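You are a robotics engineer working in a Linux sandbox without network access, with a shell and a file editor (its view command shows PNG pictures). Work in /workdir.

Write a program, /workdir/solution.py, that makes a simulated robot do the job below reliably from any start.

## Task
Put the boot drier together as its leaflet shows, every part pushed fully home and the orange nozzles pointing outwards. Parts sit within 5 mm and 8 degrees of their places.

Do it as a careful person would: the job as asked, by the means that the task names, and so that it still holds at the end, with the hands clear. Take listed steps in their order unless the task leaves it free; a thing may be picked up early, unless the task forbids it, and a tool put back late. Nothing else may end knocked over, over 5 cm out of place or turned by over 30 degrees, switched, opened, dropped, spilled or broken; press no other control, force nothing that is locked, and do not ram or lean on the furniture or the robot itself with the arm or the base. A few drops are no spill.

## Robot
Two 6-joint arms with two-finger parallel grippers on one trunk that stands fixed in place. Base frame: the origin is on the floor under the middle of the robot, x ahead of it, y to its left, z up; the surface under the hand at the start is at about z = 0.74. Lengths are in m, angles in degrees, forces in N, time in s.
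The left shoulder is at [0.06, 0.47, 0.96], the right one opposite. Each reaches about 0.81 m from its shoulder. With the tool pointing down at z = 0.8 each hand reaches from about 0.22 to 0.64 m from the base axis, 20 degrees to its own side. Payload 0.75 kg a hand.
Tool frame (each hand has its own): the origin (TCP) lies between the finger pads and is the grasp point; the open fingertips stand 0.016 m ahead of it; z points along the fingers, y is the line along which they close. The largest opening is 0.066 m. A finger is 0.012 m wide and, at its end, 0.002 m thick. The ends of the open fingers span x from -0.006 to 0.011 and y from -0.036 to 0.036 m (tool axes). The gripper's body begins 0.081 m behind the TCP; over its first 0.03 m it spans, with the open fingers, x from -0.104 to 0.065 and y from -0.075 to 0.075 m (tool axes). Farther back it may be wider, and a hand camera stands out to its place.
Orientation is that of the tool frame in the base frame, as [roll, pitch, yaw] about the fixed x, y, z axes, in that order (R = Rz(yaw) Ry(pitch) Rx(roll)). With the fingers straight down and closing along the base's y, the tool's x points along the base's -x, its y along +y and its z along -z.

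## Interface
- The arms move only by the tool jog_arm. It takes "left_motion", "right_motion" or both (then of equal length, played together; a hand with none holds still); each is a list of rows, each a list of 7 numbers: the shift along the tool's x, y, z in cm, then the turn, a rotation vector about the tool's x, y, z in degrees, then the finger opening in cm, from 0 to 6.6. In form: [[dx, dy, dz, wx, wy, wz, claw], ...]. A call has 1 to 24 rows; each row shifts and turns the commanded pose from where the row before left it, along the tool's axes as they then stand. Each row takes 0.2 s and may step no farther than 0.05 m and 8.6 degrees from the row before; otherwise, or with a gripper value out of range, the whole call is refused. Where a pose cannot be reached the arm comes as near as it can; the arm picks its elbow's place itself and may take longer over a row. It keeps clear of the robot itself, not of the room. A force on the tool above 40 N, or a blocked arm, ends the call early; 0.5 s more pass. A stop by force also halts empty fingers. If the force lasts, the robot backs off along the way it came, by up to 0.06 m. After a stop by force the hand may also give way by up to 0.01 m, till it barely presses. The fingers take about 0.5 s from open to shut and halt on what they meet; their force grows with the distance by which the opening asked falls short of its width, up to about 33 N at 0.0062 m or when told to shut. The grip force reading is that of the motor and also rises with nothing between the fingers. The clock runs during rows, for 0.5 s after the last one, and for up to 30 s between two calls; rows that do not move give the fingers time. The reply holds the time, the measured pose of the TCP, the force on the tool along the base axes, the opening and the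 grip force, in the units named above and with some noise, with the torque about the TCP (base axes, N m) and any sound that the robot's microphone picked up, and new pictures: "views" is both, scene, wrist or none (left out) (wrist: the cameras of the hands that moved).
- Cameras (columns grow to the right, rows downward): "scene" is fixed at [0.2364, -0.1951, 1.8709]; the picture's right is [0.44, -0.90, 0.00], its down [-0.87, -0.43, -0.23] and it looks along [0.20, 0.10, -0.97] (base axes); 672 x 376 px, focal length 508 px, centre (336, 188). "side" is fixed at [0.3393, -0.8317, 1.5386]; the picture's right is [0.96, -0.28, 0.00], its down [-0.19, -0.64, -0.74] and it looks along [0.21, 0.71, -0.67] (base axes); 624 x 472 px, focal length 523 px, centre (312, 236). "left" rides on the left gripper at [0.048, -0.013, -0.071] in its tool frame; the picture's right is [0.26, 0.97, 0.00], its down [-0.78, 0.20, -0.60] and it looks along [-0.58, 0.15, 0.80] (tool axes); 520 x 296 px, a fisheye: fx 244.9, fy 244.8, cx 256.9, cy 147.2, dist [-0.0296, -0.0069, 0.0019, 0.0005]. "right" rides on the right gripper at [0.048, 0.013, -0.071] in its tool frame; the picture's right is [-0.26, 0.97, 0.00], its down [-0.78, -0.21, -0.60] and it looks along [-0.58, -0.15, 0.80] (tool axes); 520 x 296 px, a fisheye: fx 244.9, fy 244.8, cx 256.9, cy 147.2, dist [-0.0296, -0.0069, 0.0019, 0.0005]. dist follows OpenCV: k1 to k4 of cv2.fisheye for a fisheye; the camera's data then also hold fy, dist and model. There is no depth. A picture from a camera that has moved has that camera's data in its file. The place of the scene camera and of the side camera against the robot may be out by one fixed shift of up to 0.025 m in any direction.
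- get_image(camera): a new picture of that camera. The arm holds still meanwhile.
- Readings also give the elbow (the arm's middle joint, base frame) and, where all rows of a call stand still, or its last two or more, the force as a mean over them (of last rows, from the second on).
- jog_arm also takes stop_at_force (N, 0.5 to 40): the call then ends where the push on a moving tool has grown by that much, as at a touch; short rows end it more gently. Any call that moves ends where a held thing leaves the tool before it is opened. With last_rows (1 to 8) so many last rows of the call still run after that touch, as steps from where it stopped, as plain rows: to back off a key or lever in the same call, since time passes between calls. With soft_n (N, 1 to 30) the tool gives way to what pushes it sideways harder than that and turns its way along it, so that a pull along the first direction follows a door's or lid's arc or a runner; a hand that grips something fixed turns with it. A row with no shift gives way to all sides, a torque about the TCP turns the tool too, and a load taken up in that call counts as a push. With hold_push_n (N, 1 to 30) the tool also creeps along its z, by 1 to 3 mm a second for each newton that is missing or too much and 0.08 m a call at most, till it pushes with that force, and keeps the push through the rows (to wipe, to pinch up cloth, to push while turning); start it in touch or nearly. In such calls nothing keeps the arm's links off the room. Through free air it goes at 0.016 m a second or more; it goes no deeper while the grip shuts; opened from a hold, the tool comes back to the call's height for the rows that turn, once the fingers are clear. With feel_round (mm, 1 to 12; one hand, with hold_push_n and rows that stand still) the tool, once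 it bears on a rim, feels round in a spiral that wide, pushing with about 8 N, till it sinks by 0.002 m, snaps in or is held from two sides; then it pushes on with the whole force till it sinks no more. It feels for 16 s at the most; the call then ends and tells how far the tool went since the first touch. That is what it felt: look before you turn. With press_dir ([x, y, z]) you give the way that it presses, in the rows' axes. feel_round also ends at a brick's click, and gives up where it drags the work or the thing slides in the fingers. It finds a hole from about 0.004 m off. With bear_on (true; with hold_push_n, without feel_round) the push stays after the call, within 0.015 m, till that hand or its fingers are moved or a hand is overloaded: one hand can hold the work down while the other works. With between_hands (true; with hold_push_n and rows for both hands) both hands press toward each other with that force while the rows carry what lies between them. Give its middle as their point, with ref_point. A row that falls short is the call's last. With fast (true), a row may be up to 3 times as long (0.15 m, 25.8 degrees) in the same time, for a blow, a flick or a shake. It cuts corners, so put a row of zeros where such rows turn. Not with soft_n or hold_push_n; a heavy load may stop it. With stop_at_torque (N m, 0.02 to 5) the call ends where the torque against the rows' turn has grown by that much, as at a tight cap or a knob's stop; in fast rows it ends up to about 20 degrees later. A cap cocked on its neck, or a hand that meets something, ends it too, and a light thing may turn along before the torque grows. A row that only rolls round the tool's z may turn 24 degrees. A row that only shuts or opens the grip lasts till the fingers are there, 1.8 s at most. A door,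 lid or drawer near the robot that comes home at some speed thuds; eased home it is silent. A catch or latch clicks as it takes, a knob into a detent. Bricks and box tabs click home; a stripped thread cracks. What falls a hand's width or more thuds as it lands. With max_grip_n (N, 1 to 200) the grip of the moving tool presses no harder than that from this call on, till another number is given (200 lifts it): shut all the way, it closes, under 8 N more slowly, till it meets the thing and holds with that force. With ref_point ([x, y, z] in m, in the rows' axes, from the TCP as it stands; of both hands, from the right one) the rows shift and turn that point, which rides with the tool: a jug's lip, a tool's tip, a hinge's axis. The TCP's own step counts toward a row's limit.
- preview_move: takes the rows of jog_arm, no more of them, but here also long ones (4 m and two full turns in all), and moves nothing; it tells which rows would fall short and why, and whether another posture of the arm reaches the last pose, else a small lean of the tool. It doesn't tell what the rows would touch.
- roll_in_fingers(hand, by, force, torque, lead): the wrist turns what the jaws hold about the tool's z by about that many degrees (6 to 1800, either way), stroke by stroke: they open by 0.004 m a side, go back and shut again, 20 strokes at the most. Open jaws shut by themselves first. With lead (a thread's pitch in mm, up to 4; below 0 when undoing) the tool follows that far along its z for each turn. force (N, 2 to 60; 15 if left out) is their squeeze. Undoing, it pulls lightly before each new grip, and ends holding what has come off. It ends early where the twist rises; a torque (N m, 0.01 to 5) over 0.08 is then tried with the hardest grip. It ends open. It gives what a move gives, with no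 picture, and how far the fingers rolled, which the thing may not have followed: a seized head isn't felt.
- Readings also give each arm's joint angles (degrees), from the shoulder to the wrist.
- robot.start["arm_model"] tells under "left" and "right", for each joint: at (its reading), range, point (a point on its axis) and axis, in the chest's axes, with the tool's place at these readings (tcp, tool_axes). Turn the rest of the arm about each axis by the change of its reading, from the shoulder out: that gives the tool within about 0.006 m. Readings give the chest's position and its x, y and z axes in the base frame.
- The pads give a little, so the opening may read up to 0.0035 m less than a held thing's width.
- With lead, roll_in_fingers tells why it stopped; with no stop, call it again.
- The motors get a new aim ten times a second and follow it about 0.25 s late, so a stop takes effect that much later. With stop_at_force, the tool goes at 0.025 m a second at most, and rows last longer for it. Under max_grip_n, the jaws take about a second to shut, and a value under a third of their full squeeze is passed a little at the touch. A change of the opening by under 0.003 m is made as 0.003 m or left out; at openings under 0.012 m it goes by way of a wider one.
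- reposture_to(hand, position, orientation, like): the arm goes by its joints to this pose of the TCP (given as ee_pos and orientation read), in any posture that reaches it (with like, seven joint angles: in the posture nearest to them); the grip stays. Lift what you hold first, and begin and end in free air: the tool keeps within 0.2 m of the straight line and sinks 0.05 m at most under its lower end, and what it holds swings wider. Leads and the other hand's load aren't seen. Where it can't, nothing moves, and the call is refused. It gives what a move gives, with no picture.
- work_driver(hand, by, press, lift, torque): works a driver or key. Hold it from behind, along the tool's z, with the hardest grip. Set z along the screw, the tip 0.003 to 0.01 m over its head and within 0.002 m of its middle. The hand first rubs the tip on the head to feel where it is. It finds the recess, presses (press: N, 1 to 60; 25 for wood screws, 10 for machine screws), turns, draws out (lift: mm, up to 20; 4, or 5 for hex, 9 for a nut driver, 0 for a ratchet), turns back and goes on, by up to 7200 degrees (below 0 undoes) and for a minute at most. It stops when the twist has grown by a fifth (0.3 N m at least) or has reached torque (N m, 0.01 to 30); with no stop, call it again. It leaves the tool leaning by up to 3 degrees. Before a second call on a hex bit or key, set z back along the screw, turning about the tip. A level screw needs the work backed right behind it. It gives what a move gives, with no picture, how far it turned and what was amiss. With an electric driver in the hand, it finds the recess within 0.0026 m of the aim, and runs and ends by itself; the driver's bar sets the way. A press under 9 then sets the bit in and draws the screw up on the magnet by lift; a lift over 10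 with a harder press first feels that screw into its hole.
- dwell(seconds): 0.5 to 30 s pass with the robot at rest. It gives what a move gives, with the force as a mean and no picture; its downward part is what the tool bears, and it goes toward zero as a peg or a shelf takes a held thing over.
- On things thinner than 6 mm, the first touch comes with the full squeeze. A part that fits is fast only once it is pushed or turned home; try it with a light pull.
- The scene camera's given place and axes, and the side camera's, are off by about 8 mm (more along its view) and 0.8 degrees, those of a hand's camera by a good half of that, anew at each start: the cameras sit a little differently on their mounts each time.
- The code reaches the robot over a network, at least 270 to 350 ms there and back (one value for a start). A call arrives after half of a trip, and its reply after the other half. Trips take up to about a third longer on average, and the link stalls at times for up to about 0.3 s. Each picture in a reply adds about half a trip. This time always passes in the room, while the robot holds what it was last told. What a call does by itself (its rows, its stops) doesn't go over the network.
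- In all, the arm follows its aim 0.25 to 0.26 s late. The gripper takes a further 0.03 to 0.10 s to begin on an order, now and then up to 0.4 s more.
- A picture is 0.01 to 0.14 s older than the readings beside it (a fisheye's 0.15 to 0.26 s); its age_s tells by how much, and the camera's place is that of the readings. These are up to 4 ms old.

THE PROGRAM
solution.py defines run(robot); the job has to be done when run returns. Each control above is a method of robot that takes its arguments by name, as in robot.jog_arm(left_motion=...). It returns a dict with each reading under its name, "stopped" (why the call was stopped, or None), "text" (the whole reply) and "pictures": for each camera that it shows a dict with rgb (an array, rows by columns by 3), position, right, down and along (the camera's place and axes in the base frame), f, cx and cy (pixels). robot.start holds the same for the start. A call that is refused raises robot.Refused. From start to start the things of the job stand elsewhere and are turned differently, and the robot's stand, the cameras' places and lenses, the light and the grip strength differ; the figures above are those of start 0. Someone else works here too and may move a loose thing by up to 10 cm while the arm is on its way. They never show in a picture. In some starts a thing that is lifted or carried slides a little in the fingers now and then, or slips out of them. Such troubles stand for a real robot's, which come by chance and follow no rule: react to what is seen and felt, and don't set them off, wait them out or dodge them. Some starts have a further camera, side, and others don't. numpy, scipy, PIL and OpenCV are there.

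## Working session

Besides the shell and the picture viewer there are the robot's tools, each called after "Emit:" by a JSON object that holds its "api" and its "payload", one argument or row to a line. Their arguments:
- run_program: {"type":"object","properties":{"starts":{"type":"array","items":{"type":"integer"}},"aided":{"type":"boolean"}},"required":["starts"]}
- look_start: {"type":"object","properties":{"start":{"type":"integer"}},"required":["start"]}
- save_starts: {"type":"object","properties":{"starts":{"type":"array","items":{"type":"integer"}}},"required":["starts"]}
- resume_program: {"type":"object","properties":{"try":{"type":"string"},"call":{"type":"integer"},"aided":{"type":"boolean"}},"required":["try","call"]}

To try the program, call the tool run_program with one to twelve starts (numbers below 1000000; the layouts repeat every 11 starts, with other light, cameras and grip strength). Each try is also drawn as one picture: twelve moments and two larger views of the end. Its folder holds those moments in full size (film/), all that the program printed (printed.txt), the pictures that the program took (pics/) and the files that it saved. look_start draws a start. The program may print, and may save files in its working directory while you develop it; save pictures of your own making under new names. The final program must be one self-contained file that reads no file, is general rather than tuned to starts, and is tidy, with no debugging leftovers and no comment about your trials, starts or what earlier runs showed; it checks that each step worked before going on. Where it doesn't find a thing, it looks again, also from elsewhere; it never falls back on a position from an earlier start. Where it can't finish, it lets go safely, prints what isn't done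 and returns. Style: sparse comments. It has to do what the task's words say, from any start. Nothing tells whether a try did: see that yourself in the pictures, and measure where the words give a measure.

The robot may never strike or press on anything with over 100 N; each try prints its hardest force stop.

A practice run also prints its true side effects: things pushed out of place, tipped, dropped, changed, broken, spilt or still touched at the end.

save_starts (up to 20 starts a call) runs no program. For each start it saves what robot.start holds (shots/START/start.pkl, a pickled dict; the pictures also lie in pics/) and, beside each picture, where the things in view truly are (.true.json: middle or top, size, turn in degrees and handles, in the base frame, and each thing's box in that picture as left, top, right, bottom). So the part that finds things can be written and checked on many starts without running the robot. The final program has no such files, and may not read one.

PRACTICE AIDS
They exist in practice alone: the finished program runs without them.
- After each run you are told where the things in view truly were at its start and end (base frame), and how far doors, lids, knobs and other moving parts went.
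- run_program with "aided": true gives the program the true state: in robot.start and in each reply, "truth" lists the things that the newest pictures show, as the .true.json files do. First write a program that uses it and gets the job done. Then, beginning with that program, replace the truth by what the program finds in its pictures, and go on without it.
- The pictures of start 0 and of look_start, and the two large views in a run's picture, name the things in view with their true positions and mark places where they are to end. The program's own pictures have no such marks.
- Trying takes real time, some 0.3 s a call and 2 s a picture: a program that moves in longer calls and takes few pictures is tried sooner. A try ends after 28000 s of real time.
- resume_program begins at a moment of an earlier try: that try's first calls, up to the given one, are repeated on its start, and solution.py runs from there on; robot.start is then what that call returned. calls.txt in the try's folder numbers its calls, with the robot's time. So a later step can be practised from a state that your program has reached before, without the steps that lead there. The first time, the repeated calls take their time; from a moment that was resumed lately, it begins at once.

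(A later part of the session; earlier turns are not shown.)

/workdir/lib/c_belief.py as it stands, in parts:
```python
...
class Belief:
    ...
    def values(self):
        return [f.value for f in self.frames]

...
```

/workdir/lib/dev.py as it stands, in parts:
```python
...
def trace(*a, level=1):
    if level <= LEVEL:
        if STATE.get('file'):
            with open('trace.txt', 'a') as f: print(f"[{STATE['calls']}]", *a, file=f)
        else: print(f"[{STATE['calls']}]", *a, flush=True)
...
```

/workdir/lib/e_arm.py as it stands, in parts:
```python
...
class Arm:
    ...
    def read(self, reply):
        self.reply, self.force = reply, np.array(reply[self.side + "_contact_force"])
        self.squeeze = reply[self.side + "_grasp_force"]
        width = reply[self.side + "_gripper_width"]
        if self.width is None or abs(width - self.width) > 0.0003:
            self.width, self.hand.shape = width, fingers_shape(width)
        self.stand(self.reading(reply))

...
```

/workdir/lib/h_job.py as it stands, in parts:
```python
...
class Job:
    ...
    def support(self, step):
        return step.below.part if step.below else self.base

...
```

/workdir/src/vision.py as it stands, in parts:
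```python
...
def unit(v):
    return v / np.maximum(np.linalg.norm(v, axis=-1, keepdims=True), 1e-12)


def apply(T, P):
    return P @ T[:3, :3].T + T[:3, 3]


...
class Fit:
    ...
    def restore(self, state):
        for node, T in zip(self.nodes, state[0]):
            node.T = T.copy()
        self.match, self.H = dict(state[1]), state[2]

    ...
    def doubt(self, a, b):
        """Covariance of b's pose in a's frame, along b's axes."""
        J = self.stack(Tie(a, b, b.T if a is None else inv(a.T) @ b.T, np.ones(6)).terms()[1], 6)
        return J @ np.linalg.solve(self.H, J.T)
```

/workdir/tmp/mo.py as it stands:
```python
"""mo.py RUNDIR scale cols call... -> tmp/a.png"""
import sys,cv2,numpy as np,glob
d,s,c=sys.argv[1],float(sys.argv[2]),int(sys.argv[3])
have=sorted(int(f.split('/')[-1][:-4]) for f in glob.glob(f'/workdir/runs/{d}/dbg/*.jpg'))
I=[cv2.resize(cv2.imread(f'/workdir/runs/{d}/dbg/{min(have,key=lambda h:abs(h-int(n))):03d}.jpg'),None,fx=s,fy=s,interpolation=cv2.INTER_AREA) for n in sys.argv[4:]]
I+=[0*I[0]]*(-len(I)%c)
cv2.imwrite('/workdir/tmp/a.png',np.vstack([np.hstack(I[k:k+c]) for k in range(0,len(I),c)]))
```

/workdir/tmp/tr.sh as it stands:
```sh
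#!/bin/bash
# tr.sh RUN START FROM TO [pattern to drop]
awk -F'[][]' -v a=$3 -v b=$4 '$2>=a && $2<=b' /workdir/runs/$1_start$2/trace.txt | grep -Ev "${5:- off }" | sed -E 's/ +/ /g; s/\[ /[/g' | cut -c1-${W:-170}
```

```bash
cd /workdir && for s in 95 98; do echo == $s; awk '/FETCH filter/{f=1} /SEATED filter/{print; exit} f' runs/039_start$s/trace.txt | grep -v "track\|lower\| off \|hover" | cut -c1-200; done
```

```text
== 95
[127] FETCH filter 9.2 right [ 0.635 -0.269  0.742] 0 [ 0.342  0.    -0.94 ] 0.0635 askew 0
[139] grasp miss [-0.3   -1.764  1.858  7.662  5.893 -2.415]
[140] gripped filter 0.0349 0.0355 28.3
[142]   refit filter 0.8 57 JUMP[-7,0,-13,-1,35,-2]
[144]   refit filter 0.81 55 
[144] DELIVER filter 0.0
[146]   refit filter 0.81 55 
[150]   refit filter 0.8 56 
[156] plunge 0 [0. 0.] [-0.1 -0.2 38.2  0.4 -0.1  6.3] doubt [ 0.7  1.7  1.6 28.4  8.4  9.1]
[157]   sink 27.0 0 [ 0.5 -1.4 27.  -0.8 -2.2  0. ] [1.  0.7 3.4] 0.0349
[158]   sink 19.0 4 [ 0.2 -0.4 22.1  2.6 -4.4 -3.2] [-3.5 -4.9 10.3] 0.0349
[159]   sink 14.1 4 [  3.4  -1.6  21.8  -2.8 -16.3  -2.8] [-1.9 -4.1 14.1] 0.0349
[160]   sink 13.8 14 [  4.9  -1.7  21.5  -2.6 -11.    0.2] [-4.9 -8.  20.8] 0.0349
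[161]   sink 13.5 21 [ 6.  -1.9 21.7 -4.3 -9.3 -2.3] [-3.6 -7.1 24.8] 0.0349
[162]   sink 13.7 25 [ 6.1 -2.1 21.6 -4.3 -9.2 -0.6] [-5.1 -8.5 28.1] 0.0349
[164]   sink 21.6 2 [ 7.8 -2.4 21.9 -0.9 -0.6 -0.1] [-3.6 -4.1  2.9] 0.0349
[164] TROUBLE the filter jammed on its way home
[168]   refit filter 0.82 59 JUMP[-7,0,12,6,185,-3]
[168] DELIVER filter 2.9
[171]   refit filter 0.8 57 
[173]   refit filter 0.8 57 
[176] plunge 0 [0. 0.] [-0.5 -0.2 38.4  2.2 -7.1 -5.4] doubt [ 1.4  2.   0.8 34.9 23.5  7.8]
[177]   sink 27.0 0 [  2.1  -2.1  32.9  -6.5 -13.8  -3.3] [-1.2 -4.2  6.9] 0.0349
[178]    >> jog_arm None ['the right tool went since the first touch: [-0.0016, 0.0056, -0.0026]']
[179]   refit filter 0.74 86 JUMP[6,0,2,8,-49,26]
[179]   felt [ 15.2  -1.   32.1 -18.4 -84.7  58.1] [ 2.3 10.4  8. ]  
[179]   blocked
[186]   refit filter 0.77 85 JUMP[-1,0,0,6,16,-2]
[190]   refit filter 0.73 63 
[195] plunge 1 [1. 1.] [ 0.7  1.  38.5 -1.3 -0.9  1.3] doubt [ 1.1  2.4  0.9 42.5 16.6  8.1]
[196]   sink 27.0 0 [  3.5   0.3  33.   -1.8 -17.2  -7.8] [-0.9 -3.4  9.6] 0.0349
[197]    >> jog_arm None ['the right tool went since the first touch: [0.004, -0.0094, 0.0009]']
[198]   refit filter 0.73 86 
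[198]   felt [ -3.7  -3.6  34.   -7.  -45.8 -10.8] [2.5 3.4 9.4]  
[198]   blocked
[205]   refit filter 0.72 90 JUMP[-1,0,0,8,10,-2]
[209]   refit filter 0.71 90 JUMP[0,1,0,15,-1,3]
[212]   refit paddle 0.39 47 
[212]   refit filter 0.76 149 JUMP[-17,-2,5,-23,345,-39]
[216] plunge 2 [-0.75 -1.75] [-0.4 -1.1 39.   5.5 -4.8  2. ] doubt [ 1.9  1.5  1.5 12.9 20.9 16.8]
[217]   sink 27.0 0 [  1.5  -0.5  33.2  -2.8 -15.4   1.1] [-2.3 -6.5 11.7] 0.0349
[218]    >> jog_arm stopped in row 2 (right hand): it sank and bears again, or is held from two sides; the commanded pose is now the measured one ['the right tool went since the first touch: [-0.0006,
[219]   refit filter 0.7 89 JUMP[19,1,0,-9,-348,28]
[219]   felt [  19.3    0.2   16.8  -28.5 -366.8    4.3] [-1.4 -2.5  2.3]  
[219]   blocked
[226]   refit filter 0.91 68 JUMP[-11,0,3,4,194,-1]
[230]   refit filter 0.88 65 
[233] plunge 3 [-1.75  1.25] [ -1.6   0.6  38.7   4.5 -11.8  -8.8] doubt [ 0.6  1.9  0.9 33.7  7.   9.5]
[234]   sink 27.0 0 [  3.8  -1.6  32.8 -10.5 -15.8   2.3] [-1.8 -3.8  4.2] 0.0349
[235]    >> jog_arm None ['the right tool went since the first touch: [-0.002, 0.0026, -0.0023]']
[236]   refit filter 0.85 38 
[236]   felt [  8.1  -1.   30.5 -33.6 -20.1   0.6] [-3.7 -8.6 13.8]  
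[236]   blocked
[243]   refit filter 0.89 69 
[246]   refit filter 0.88 69 
[250]   refit paddle 0.48 55 
[250]   refit filter 0.79 142 JUMP[-12,-2,4,-42,283,10]
[255] plunge 4 [-0.25  2.5 ] [-0.4  2.2 38.4 -1.1 -5.2  0.4] doubt [ 1.6  1.4  1.3 12.5 24.  21.4]
[256]   sink 27.0 0 [  4.8  -0.4  35.6  -8.7 -21.7   1. ] [-3.8 -5.8  9. ] 0.0349
[257]    >> jog_arm stopped in row 2 (right hand): it sank and bears again, or is held from two sides; the commanded pose is now the measured one ['the right tool went since the first touch: [0.0004, 
[258]   refit filter 0.79 68 
[258]   felt [  -1.5    0.2   24.5   -0.3 -114.3   -0.3] [-0.2  0.6 -0.4]  
[259]   sink 16.5 4 [-1.4 -0.6 17.7 -3.   2.9  0.3] [-1.  -2.5  0.3] 0.0349
[260]   sink 9.7 4 [-1.4 -0.4  7.2  3.   5.5  3. ] [-3.7 -2.3  6.3] 0.0349
[261]   sink 0.0 4 [-1.2 -0.1 -0.6  4.2  1.4  0.1] [0.2 0.3 7.5] 0.0349
[262]   sink -0.6 4 [-1.3  0.1 -1.6  0.3 10.7  3. ] [-2.3  1.5  2. ] 0.0349
[263]   sink -1.6 14 [-1.4 -0.4 -2.4 -0.9  7.3  1.8] [-0.8  1.7 14.4] 0.0349
[264]   sink -2.4 22 [ -1.2  -0.6  -2.9 -10.2  11.8   4.8] [-2.7 -0.7 23.7] 0.0349
[265]   sink -2.9 2 [-0.4  0.1 -2.9 -4.3  0.8 10. ] [-2.5  0.7  6.5] 0.0349
[269]   refit filter 0.78 84 
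[269] SEATED filter 1 [ 0.8  0.2 -1.6 -0.4  1.3  3.2] 
== 98
[136] FETCH filter 5.1 right [ 0.66  -0.159  0.742] 0 [ 0.    -0.5   -0.866] 0.0395 askew 0
[142] grasp miss [ 0.917  0.501 -0.255  3.968 -3.802  1.301]
[143] gripped filter 0.0109 0.0115 33.1
[145]   refit filter 0.57 83 
[145] DELIVER filter 4.1
[147]   refit filter 0.56 83 
[150]   refit filter 0.63 79 
[156] plunge 0 [0. 0.] [-0.2 -1.4 37.5 -5.3 -1.2  1.2] doubt [ 0.6  1.1  0.6 14.4  5.6  8.9]
[157]   sink 27.0 0 [  2.6  -1.3  34.2 -10.5  -7.1   8.7] [-0.6 -4.1  8.1] 0.0109
[158]    >> jog_arm stopped in row 2 (right hand): it sank and bears again, or is held from two sides; the commanded pose is now the measured one ['the right tool went since the first touch: [-0.009, 
[159]   refit filter 0.78 62 
[159]   felt [   0.4    0.7   27.1 -144.5  -40.9  -19. ] [-0.6 -2.5 -0.4]  
[160]   sink 19.1 4 [  2.8   5.9  26.7 -12.1   0.1   8.2] [ -9.3 -14.7  17. ] 0.0109
[161]   sink 18.7 11 [ 3.3  6.2 26.5 -6.9 -3.2  4.4] [-6.5 -7.4 22.2] 0.0109
[162]   sink 26.5 2 [ 2.9  6.6 26.8 -1.6  7.8 -2.7] [ -5.3 -10.    6.6] 0.0109
[162] TROUBLE the filter jammed on its way home
[166]   refit filter 0.65 80 JUMP[-1,-7,1,-151,27,4]
[166] DELIVER filter 4.8
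[169]   refit filter 0.65 79 
[172]   refit filter 0.64 79 
[179] plunge 0 [0. 0.] [ 0.2 -1.4 36.5 -9.8  3.   3.6] doubt [ 0.6  0.9  0.6 15.1  7.9  7.5]
[180]   sink 27.0 0 [ 1.7 -0.2 33.  -6.4 -3.9  3.9] [-1.7 -1.1  8.6] 0.0109
[181]   sink 27.0 4 [ 0.4  0.6 27.2  0.8 -0.7  1.4] [-0.7  1.6  7.3] 0.0109
[182]   sink 19.2 4 [ 0.2  0.7 19.4  2.7  0.8  1.1] [-0.7 -2.4  7.7] 0.0109
[183]   sink 11.4 4 [ 0.3  0.7 14.1  2.7  0.7 -2.1] [ 0.6 -0.1  7.5] 0.0109
[184]   sink 6.1 4 [ 0.4  0.6  8.3  1.   0.7 -1.9] [1.  0.2 8.7] 0.0109
[185]   sink 0.3 4 [ 0.3  0.4  3.3  1.   0.6 -1.7] [ 0.9 -0.4  8.5] 0.0109
[186]   sink 0.0 4 [ 0.2  0.5  2.1  1.1  0.6 -1.6] [0.5 0.1 9.3] 0.0109
[187]   sink 0.0 14 [-0.2  0.3 -1.3  1.  -2.9 -5.7] [-0.4 -1.9 10.8] 0.0109
[188]   sink -1.3 14 [-0.3  0.2 -1.4  1.   2.1 -9. ] [-2.5 -7.6 10.7] 0.0109
[189]   sink -1.4 24 [ 0.   0.  -1.7  1.  -4.6 -5.2] [ 4.   9.5 12.1] 0.0109
[190]   sink -1.7 31 [ 0.  -0.2 -2.4  2.8 -3.  -5.7] [-0.3 -4.1 23.4] 0.0109
[191]   sink -2.4 2 [-0.2 -0.4 -2.3  1.2  3.7 -5.9] [ 0.1 -0.7  0.6] 0.0109
[195]   refit filter 0.86 41 
[195] SEATED filter 1 [ 0.1  0.1 -1.4  0.4  1.5  0.8] 
```

```bash
cd /workdir && python tmp/mo.py 039_start95 0.62 3 142 150 168 173 209 212 219 230 250
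```

```text
(no output)
```

View /workdir/tmp/a.png

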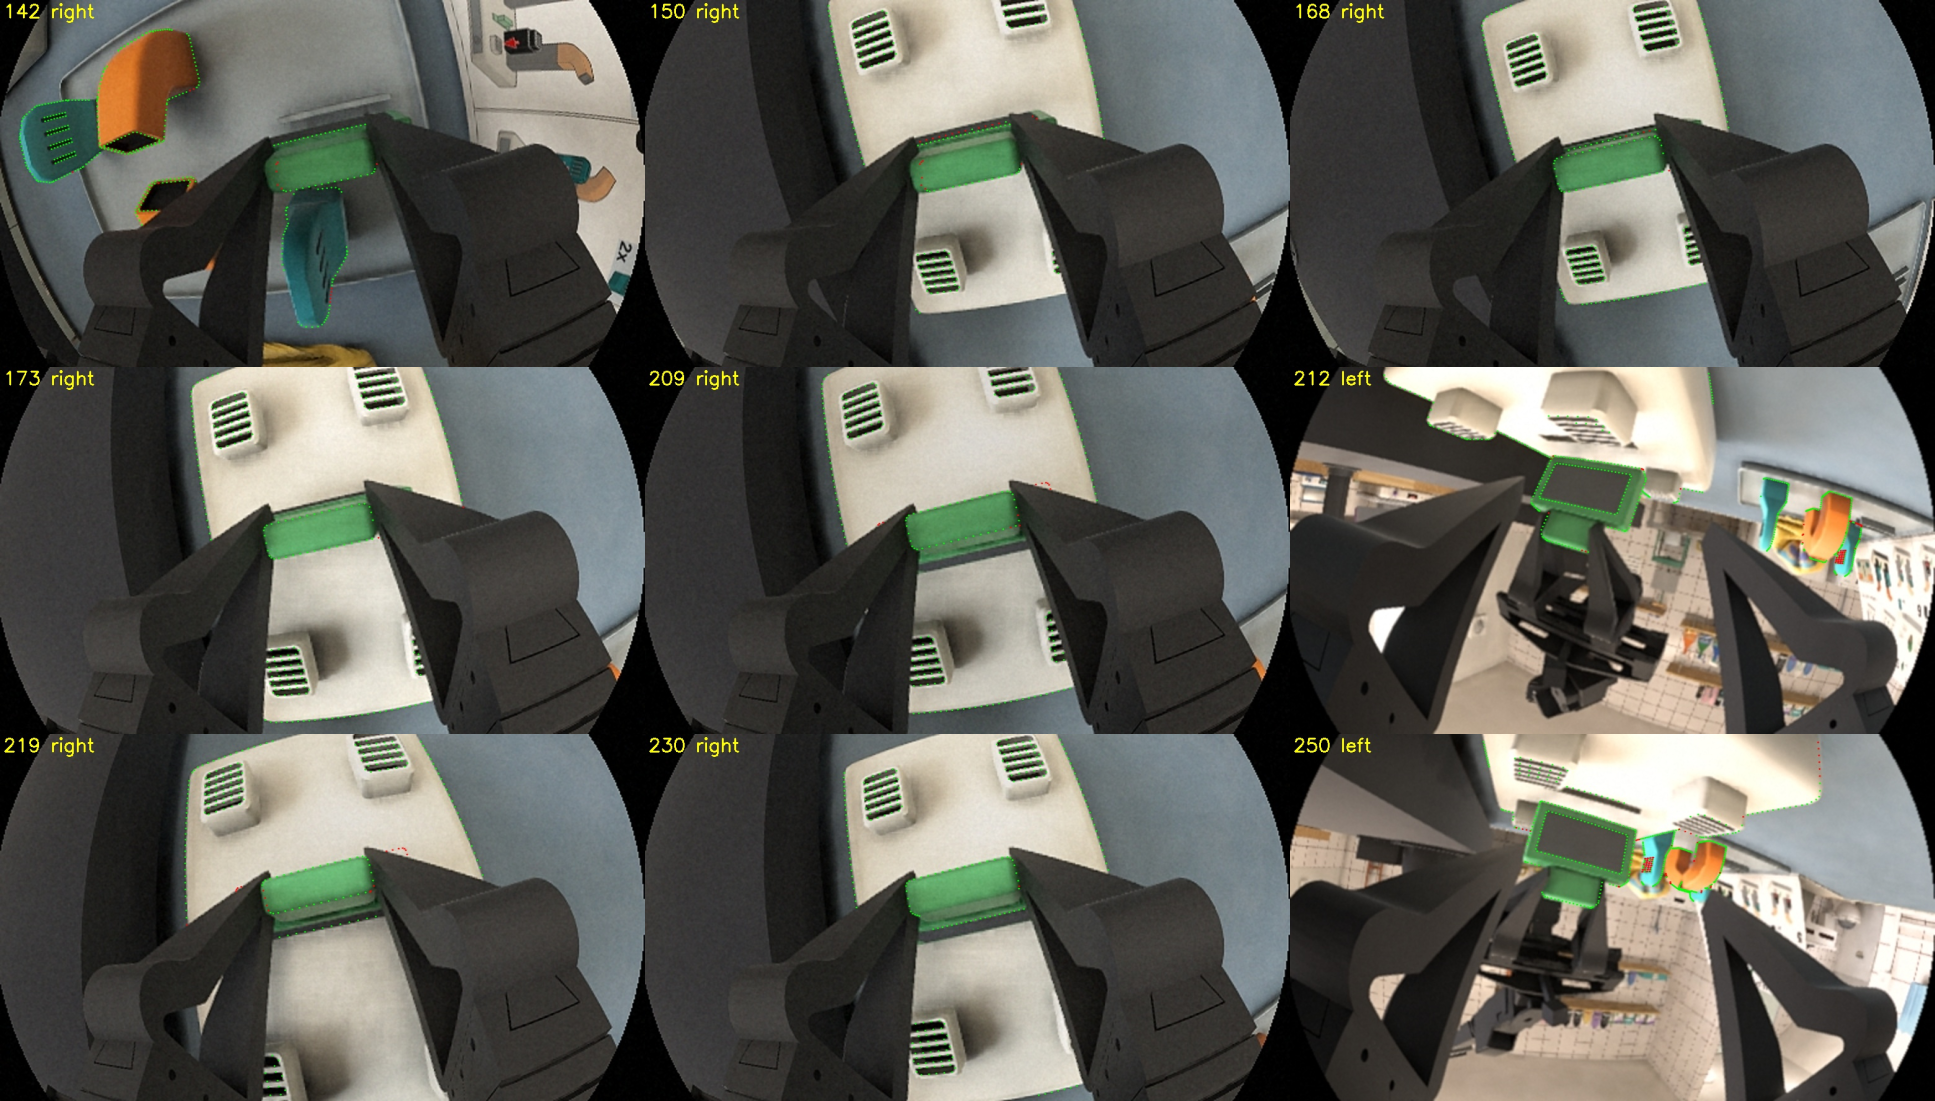

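```bash
cd /workdir && W=190 tmp/tr.sh 039 98 281 390 'track\| off ' | head -90; python tmp/mo.py 039_start98 0.62 3 294 297 304 312 335 340 364 372 376
```

```text
[281] track [('base', 0.95, 46), ('paddl', 0.89, 73), ('long ', 0.86, 75), ('short', 0.88, 29), ('nozzl', 0.88, 20)] 0.3
[281] refit long pipe 0.87 196 
[281] SEATED long pipe 1 [0.3 0.1 0. 3.4 3.3 11.4] 
[281] FETCH nozzle 3.2 right [0.535 -0.209 0.742] 0 [0.342 0. -0.94 ] 0.0625 askew 0
[284] track [('nozzl', 0.9, 124), ('paddl', 0.76, 70)] 1.5
[287] track [('nozzl', 0.87, 144), ('paddl', 0.78, 49)] 0.3
[289] grasp miss [0.243 0.691 1.209 3.914 -1.098 3.882]
[290] gripped nozzle 0.0334 0.0345 32.6
[292] track [('paddl', 0.78, 25)] 0.2
[292] refit nozzle 0.7 133 
[292] DELIVER nozzle 0.7
[297] track [('long ', 0.03, 51)] 0.0
[297] refit long pipe 0.03 51 
[297] refit long pipe 0.03 51 
[297] refit nozzle 0.73 105 JUMP[-26,1,-2,5,641,-16]
[301] track [('short', 0.82, 14)] 0.1
[301] refit nozzle 0.81 89 
[301] hover [-2.1 0.8 -2.2 3.5 3. 4.6]
[303] track [('short', 0.8, 16)] 0.1
[303] refit nozzle 0.78 90 
[303] hover [0.7 0. -1.5 -1. -5.7 3.4]
[310] plunge 0 [0. 0.] [0.3 -0.1 21.5 -11. -5. -16.9] doubt [1.6 1.6 1.5 9.8 10.9 14.3]
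[311] sink 9.8 0 [1. 2.2 15.6 -1. -11. -0.1] [-4.4 -4.8 4.6] 0.0338
[312] sink 9.8 4 [1.9 -0.1 15.6 -7. -8.8 5.1] [-4.8 -5.8 5.3] 0.0338
[313] track [('short', 0.8, 18)] 0.1
[313] refit nozzle 0.82 85 
[313] felt [2.1 -0.1 16.4 -5.8 1.7 11.8] [-4.8 -5.8 5.3] 
[313] blocked
[320] track [('short', 0.81, 16)] 0.0
[320] refit nozzle 0.83 85 
[320] hover [1. 0.2 -1.2 5.4 -5.2 2.3]
[325] plunge 1 [-1.5 0.5] [-2. 1.2 20.3 -3.5 6.6 -0.2] doubt [1.6 1.6 1.5 10. 11.2 15. ]
[326] sink 9.8 0 [-0.3 -0.4 16.2 -5.2 -11.7 -2.5] [1. 1.8 6.3] 0.0338
[327] sink 9.8 4 [0.3 0.5 15.8 -3. -19.1 -1.2] [-1.4 -2.2 9.2] 0.0338
[328] track [('short', 0.81, 16)] 0.1
[328] refit nozzle 0.83 86 
[328] felt [0.9 0.7 16.2 0.2 -18.7 6.4] [-1.4 -2.2 9.2] 
[328] blocked
[335] track [('short', 0.83, 15)] 0.1
[335] refit nozzle 0.83 85 
[335] hover [0. -0.5 0.1 -25.5 -5.7 -6.7]
[339] track [('short', 0.83, 15)] 0.0
[339] refit nozzle 0.84 82 
[339] hover [-1.1 0.7 0.7 -16.3 3.5 -13.3]
[341] track [('paddl', 0.8, 22), ('nozzl', 0.92, 35), ('long ', 0.77, 14)] 1.3
[341] refit nozzle 0.89 134 
[349] plunge 2 [-1. -1.75] [-1.1 -1.4 21. 11.1 18.6 13.9] doubt [1.3 0.9 0.8 10.6 12. 15.4]
[350] sink 9.8 0 [1.4 -2.6 16.8 5.9 -14.7 -4.7] [2.7 3.4 6.9] 0.0338
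[351] track [('short', 0.84, 16)] 0.0
[351] refit nozzle 0.9 84 
[351] felt [1.3 -2.6 17.4 4.6 -13.2 7.2] [2.7 3.4 6.9] 
[351] blocked
[358] track [('short', 0.84, 19)] 0.0
[358] refit nozzle 0.86 68 
[358] hover [-0.2 -0.2 -2.2 -1.9 -7.7 -2.2]
[359] off [-0.145 -0.091 0.373 1.222 0.116 -1.336] q [51.228 18.556 93.462 71.393 34.004 -85.729] [51.3, 18.5, 0.0, 93.5, 71.2, 33.9, -85.6]
[361] plunge 3 [0.75 2.5 ] [0.2 3. 21.1 -8.3 3. -12.5] doubt [1.5 1.2 1.2 9.8 12. 15. ]
[362] sink 9.8 0 [1.4 3.2 17.5 -1.5 -10.3 -1.8] [-2.1 -1.6 6.6] 0.0338
[363] sink 9.8 4 [2.6 2. 17.4 -7.8 -17.1 -3.5] [0.6 0.2 8.6] 0.0338
[364] track [('short', 0.76, 17)] 0.0
[364] refit nozzle 0.88 82 JUMP[-1,0,0,1,21,3]
[364] felt [1.9 1.8 17.5 -3.9 1.9 1.2] [0.6 0.2 8.6] 
[364] blocked
[371] track [('short', 0.84, 19)] 0.0
[371] refit nozzle 0.85 62 
[371] hover [1. -0.5 1. 9. -3.7 -9. ]
[372] off [-0.336 0.59 0.037 0.813 0.251 -1.25 ] q [50.998 -14.802 121.785 14.487 28.275 -18.976] [51.1, -14.8, 0.0, 121.8, 14.3, 28.3, -18.8]
[373] track [('nozzl', 0.93, 40), ('long ', 0.87, 67), ('long ', 0.8, 62)] 1.0
[373] refit nozzle 0.87 146 
[378] plunge 4 [-2.5 -0.75] [-1.9 -0.9 21. -0.7 10.7 -5.9] doubt [1. 0.8 0.8 11.3 9.4 14.8]
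[379] sink 9.8 0 [-1.5 -0.7 11. -2.6 1.1 0.6] [0.4 1.1 2.3] 0.0338
[380] sink 3.0 4 [-2. 0.6 -0.3 5.1 5.2 -0.9] [-0.2 -1.3 4.5] 0.0338
[381] sink -0.3 4 [-1.7 0.5 -0.5 1.6 -0. 0.1] [4.5 4.7 2.8] 0.0338
[382] sink -0.5 14 [-1.2 1.3 -0.8 -2.4 1.9 1.1] [-0.4 -0.4 9.3] 0.0338
[383] sink -0.8 24 [0.1 0.8 -1.1 -1.7 0.1 0.9] [-1.2 0. 19.8] 0.0338
[384] sink -1.1 27 [0. 0.9 -1.2 -2.4 2. 1.1] [-3.1 -2.5 21.4] 0.0338
[386] sink -1.2 2 [0.2 0.8 -0.3 -2.7 -3.4 1.2] [1.9 3.4 1.7] 0.0334
[390] refit nozzle 0.93 75 
[390] SEATED nozzle 1 [0.2 0.1 -0.4 -0.6 0.3 4.6] 
[390] FETCH nozzle 1.2 right [0.559 -0.089 0.742] 0 [-0.643 0. -0.766] 0.0625 askew 0
```

View /workdir/tmp/a.png

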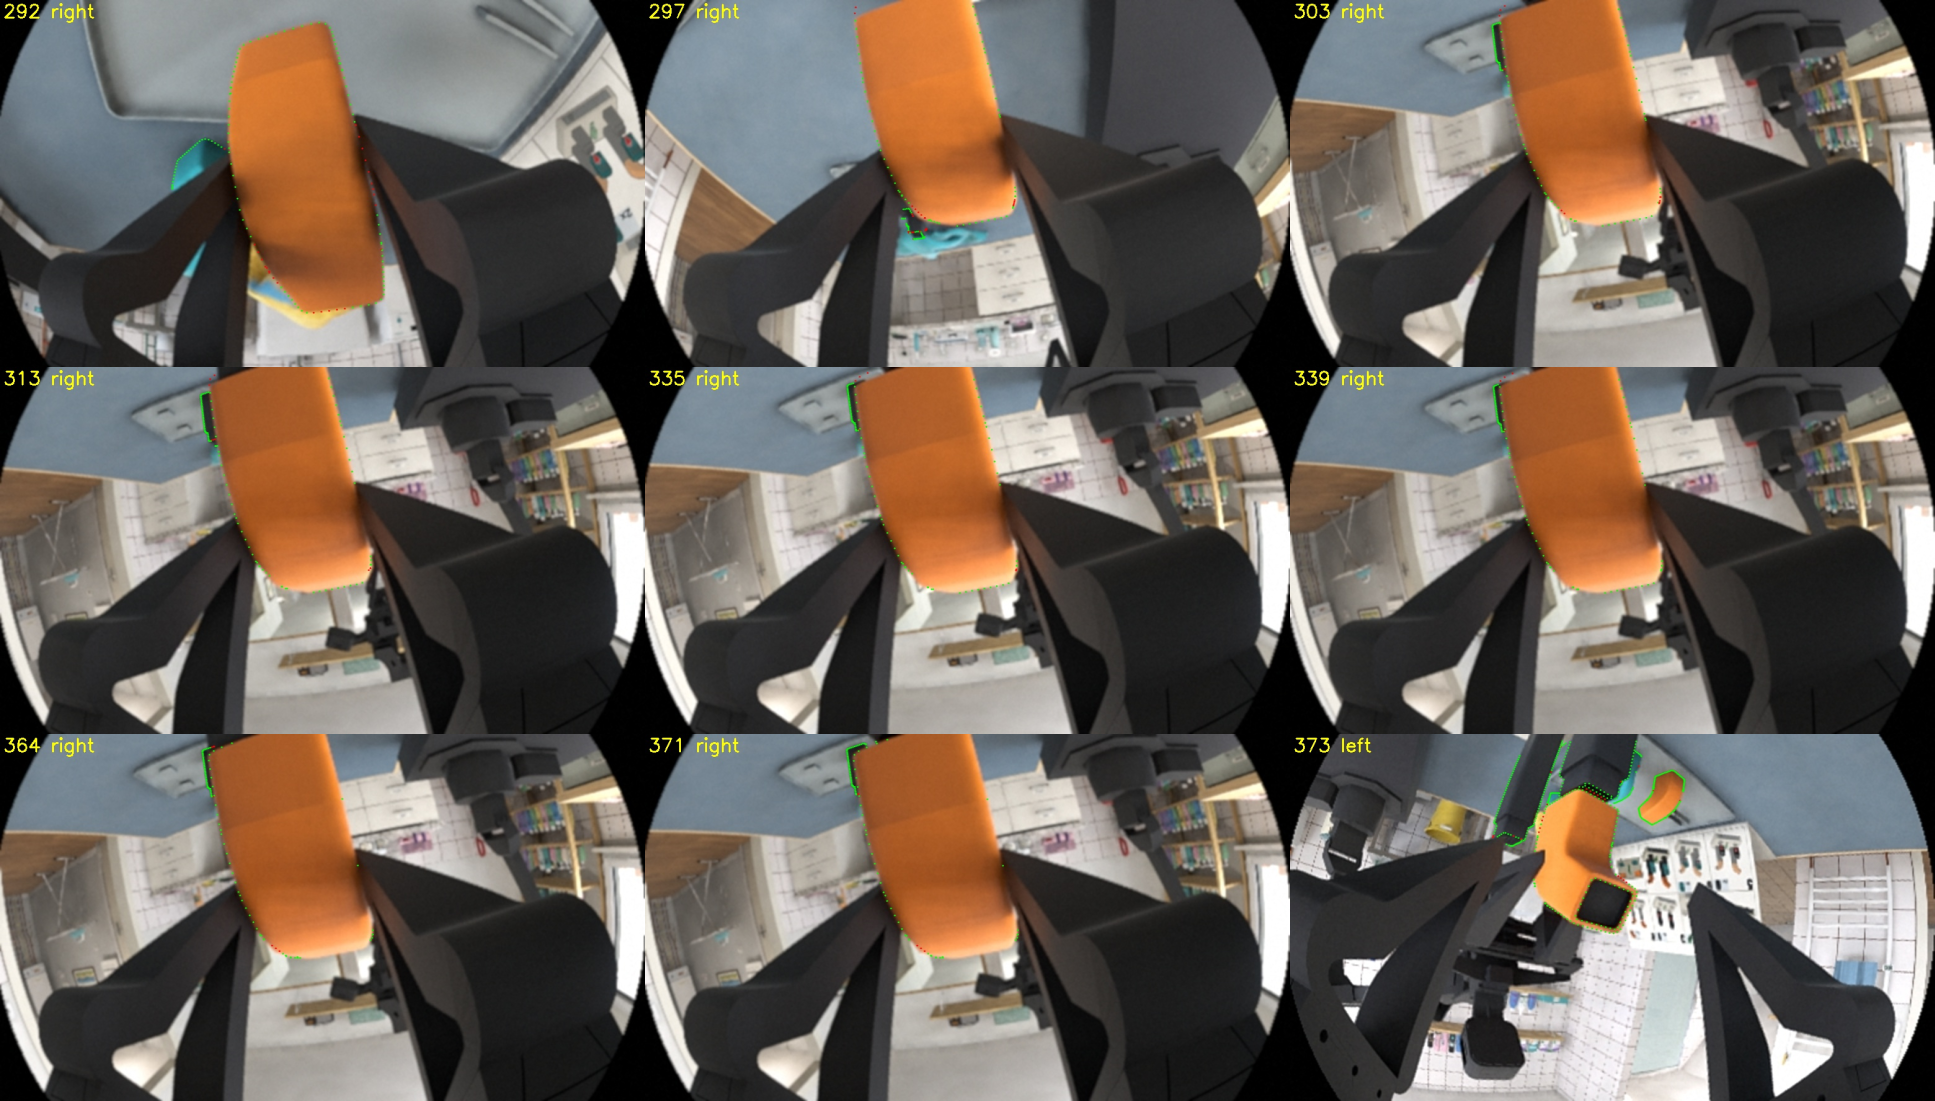

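```bash
cd /workdir && cat > tmp/t63.py <<'EOF'
import sys; sys.path[:0]=['/workdir/lib','/workdir/tmp']
from t60 import *
import glob,pickle
R=[]
for d in sorted(sum((glob.glob(f'runs/{r}_start*') for r in sys.argv[1:]),[])):
    L=open(d+'/trace.txt').read().split('\n')
    for i,l in enumerate(L):
        m=re.match(r'\[(\d+)\] plunge 0',l)
        if not m: continue
        try: job=dev.restore(f'{d}/ck/{m.group(1)}.pkl',None)
        except Exception as e: continue
        arm=[a for a in job.arms.values() if a.held]
        if not arm: continue
        arm=arm[0]; part=arm.held; step=[s for s in job.steps if s.part is None][0]
        rest=[]
        for x in L[i+1:]:
            if 'SEATED' in x or 'TROUBLE' in x: rest.append(x); break
            rest.append(x)
        eye=apply(inv(part.T),arm.eye.T[:3,3]); pad=apply(inv(part.value),PAD); v=unit(eye-pad)
        sd=np.sqrt(np.diag(job.belief.doubt(job.support(step),part)))*1000
        R.append((part.kind.name,'XYZ'[np.abs(part.value[1,:3]).argmax()],np.degrees(np.arccos(v[2])),sd[0],sd[1],sum('felt' in x for x in rest),sum('blocked' in x for x in rest),'jammed' in rest[-1],d[5:8]+'_'+d.split('start')[1],int(m.group(1)),pad[2]*1000))
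pickle.dump(R,open('tmp/t63.pkl','wb'))
for k in ('filter','long pipe','nozzle','short pipe','paddle'):
    print(k)
    for ax in 'XY':
        for lo,hi in ((0,15),(15,30),(30,45),(45,65),(65,180)):
            r=[x for x in R if x[0]==k and x[1]==ax and lo<=x[2]<hi]
            if r: print('  ',ax,lo,hi,'n',len(r),'felt',sum(x[5]>0 for x in r),'blocked',[x[6] for x in r if x[6]],'jam',sum(x[7] for x in r),'doubt',np.median([max(x[3:5]) for x in r]).round(2),np.max([max(x[3:5]) for x in r]).round(2))
for lo,hi in ((0,0.6),(0.6,0.8),(0.8,1),(1,1.2),(1.2,1.5),(1.5,9)):
    r=[x for x in R if lo<=max(x[3:5])<hi]; print(lo,hi,len(r),'felt',sum(x[5]>0 for x in r),'blocked',[x[6] for x in r if x[6]],'jam',sum(x[7] for x in r))
EOF
python tmp/t63.py 032 033 034 039
```

```text
filter
   X 0 15 n 13 felt 1 blocked [1] jam 0 doubt 0.68 0.84
   X 15 30 n 4 felt 0 blocked [] jam 0 doubt 0.74 0.8
   X 45 65 n 15 felt 5 blocked [2, 1] jam 2 doubt 1.33 1.68
   X 65 180 n 2 felt 1 blocked [] jam 0 doubt 1.58 1.68
   Y 0 15 n 3 felt 1 blocked [4] jam 1 doubt 1.67 1.98
   Y 65 180 n 4 felt 1 blocked [] jam 4 doubt 0.64 0.8
long pipe
   X 45 65 n 29 felt 17 blocked [1] jam 0 doubt 1.09 1.87
   Y 0 15 n 27 felt 7 blocked [1] jam 0 doubt 1.32 1.85
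   Y 45 65 n 4 felt 0 blocked [] jam 0 doubt 1.29 1.35
   Y 65 180 n 2 felt 0 blocked [] jam 0 doubt 1.5 1.82
nozzle
   X 65 180 n 2 felt 0 blocked [] jam 0 doubt 0.79 0.81
   Y 0 15 n 18 felt 1 blocked [1] jam 0 doubt 1.2 1.5
   Y 15 30 n 7 felt 1 blocked [2] jam 0 doubt 1.05 1.26
   Y 30 45 n 10 felt 1 blocked [1] jam 0 doubt 0.93 1.13
   Y 45 65 n 15 felt 1 blocked [1] jam 0 doubt 1.01 1.77
   Y 65 180 n 9 felt 1 blocked [4] jam 0 doubt 1.12 1.6
short pipe
   X 0 15 n 49 felt 7 blocked [] jam 0 doubt 0.86 1.07
   X 15 30 n 5 felt 1 blocked [] jam 0 doubt 0.96 1.04
   Y 65 180 n 2 felt 1 blocked [] jam 0 doubt 0.83 0.85
paddle
   X 0 15 n 1 felt 0 blocked [] jam 0 doubt 0.69 0.69
   X 45 65 n 6 felt 1 blocked [] jam 0 doubt 0.8 0.83
   X 65 180 n 3 felt 0 blocked [] jam 0 doubt 1.04 1.24
   Y 0 15 n 33 felt 1 blocked [] jam 0 doubt 0.99 1.49
   Y 15 30 n 3 felt 0 blocked [] jam 0 doubt 0.89 0.91
   Y 45 65 n 1 felt 0 blocked [] jam 0 doubt 0.83 0.83
   Y 65 180 n 5 felt 1 blocked [] jam 0 doubt 1.07 1.11
0 0.6 1 felt 0 blocked [] jam 1
0.6 0.8 44 felt 5 blocked [1] jam 2
0.8 1 94 felt 12 blocked [] jam 1
1 1.2 64 felt 15 blocked [1, 1, 2, 1] jam 1
1.2 1.5 51 felt 15 blocked [1, 2, 1, 1] jam 1
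1.5 9 18 felt 3 blocked [4, 4] jam 1
```

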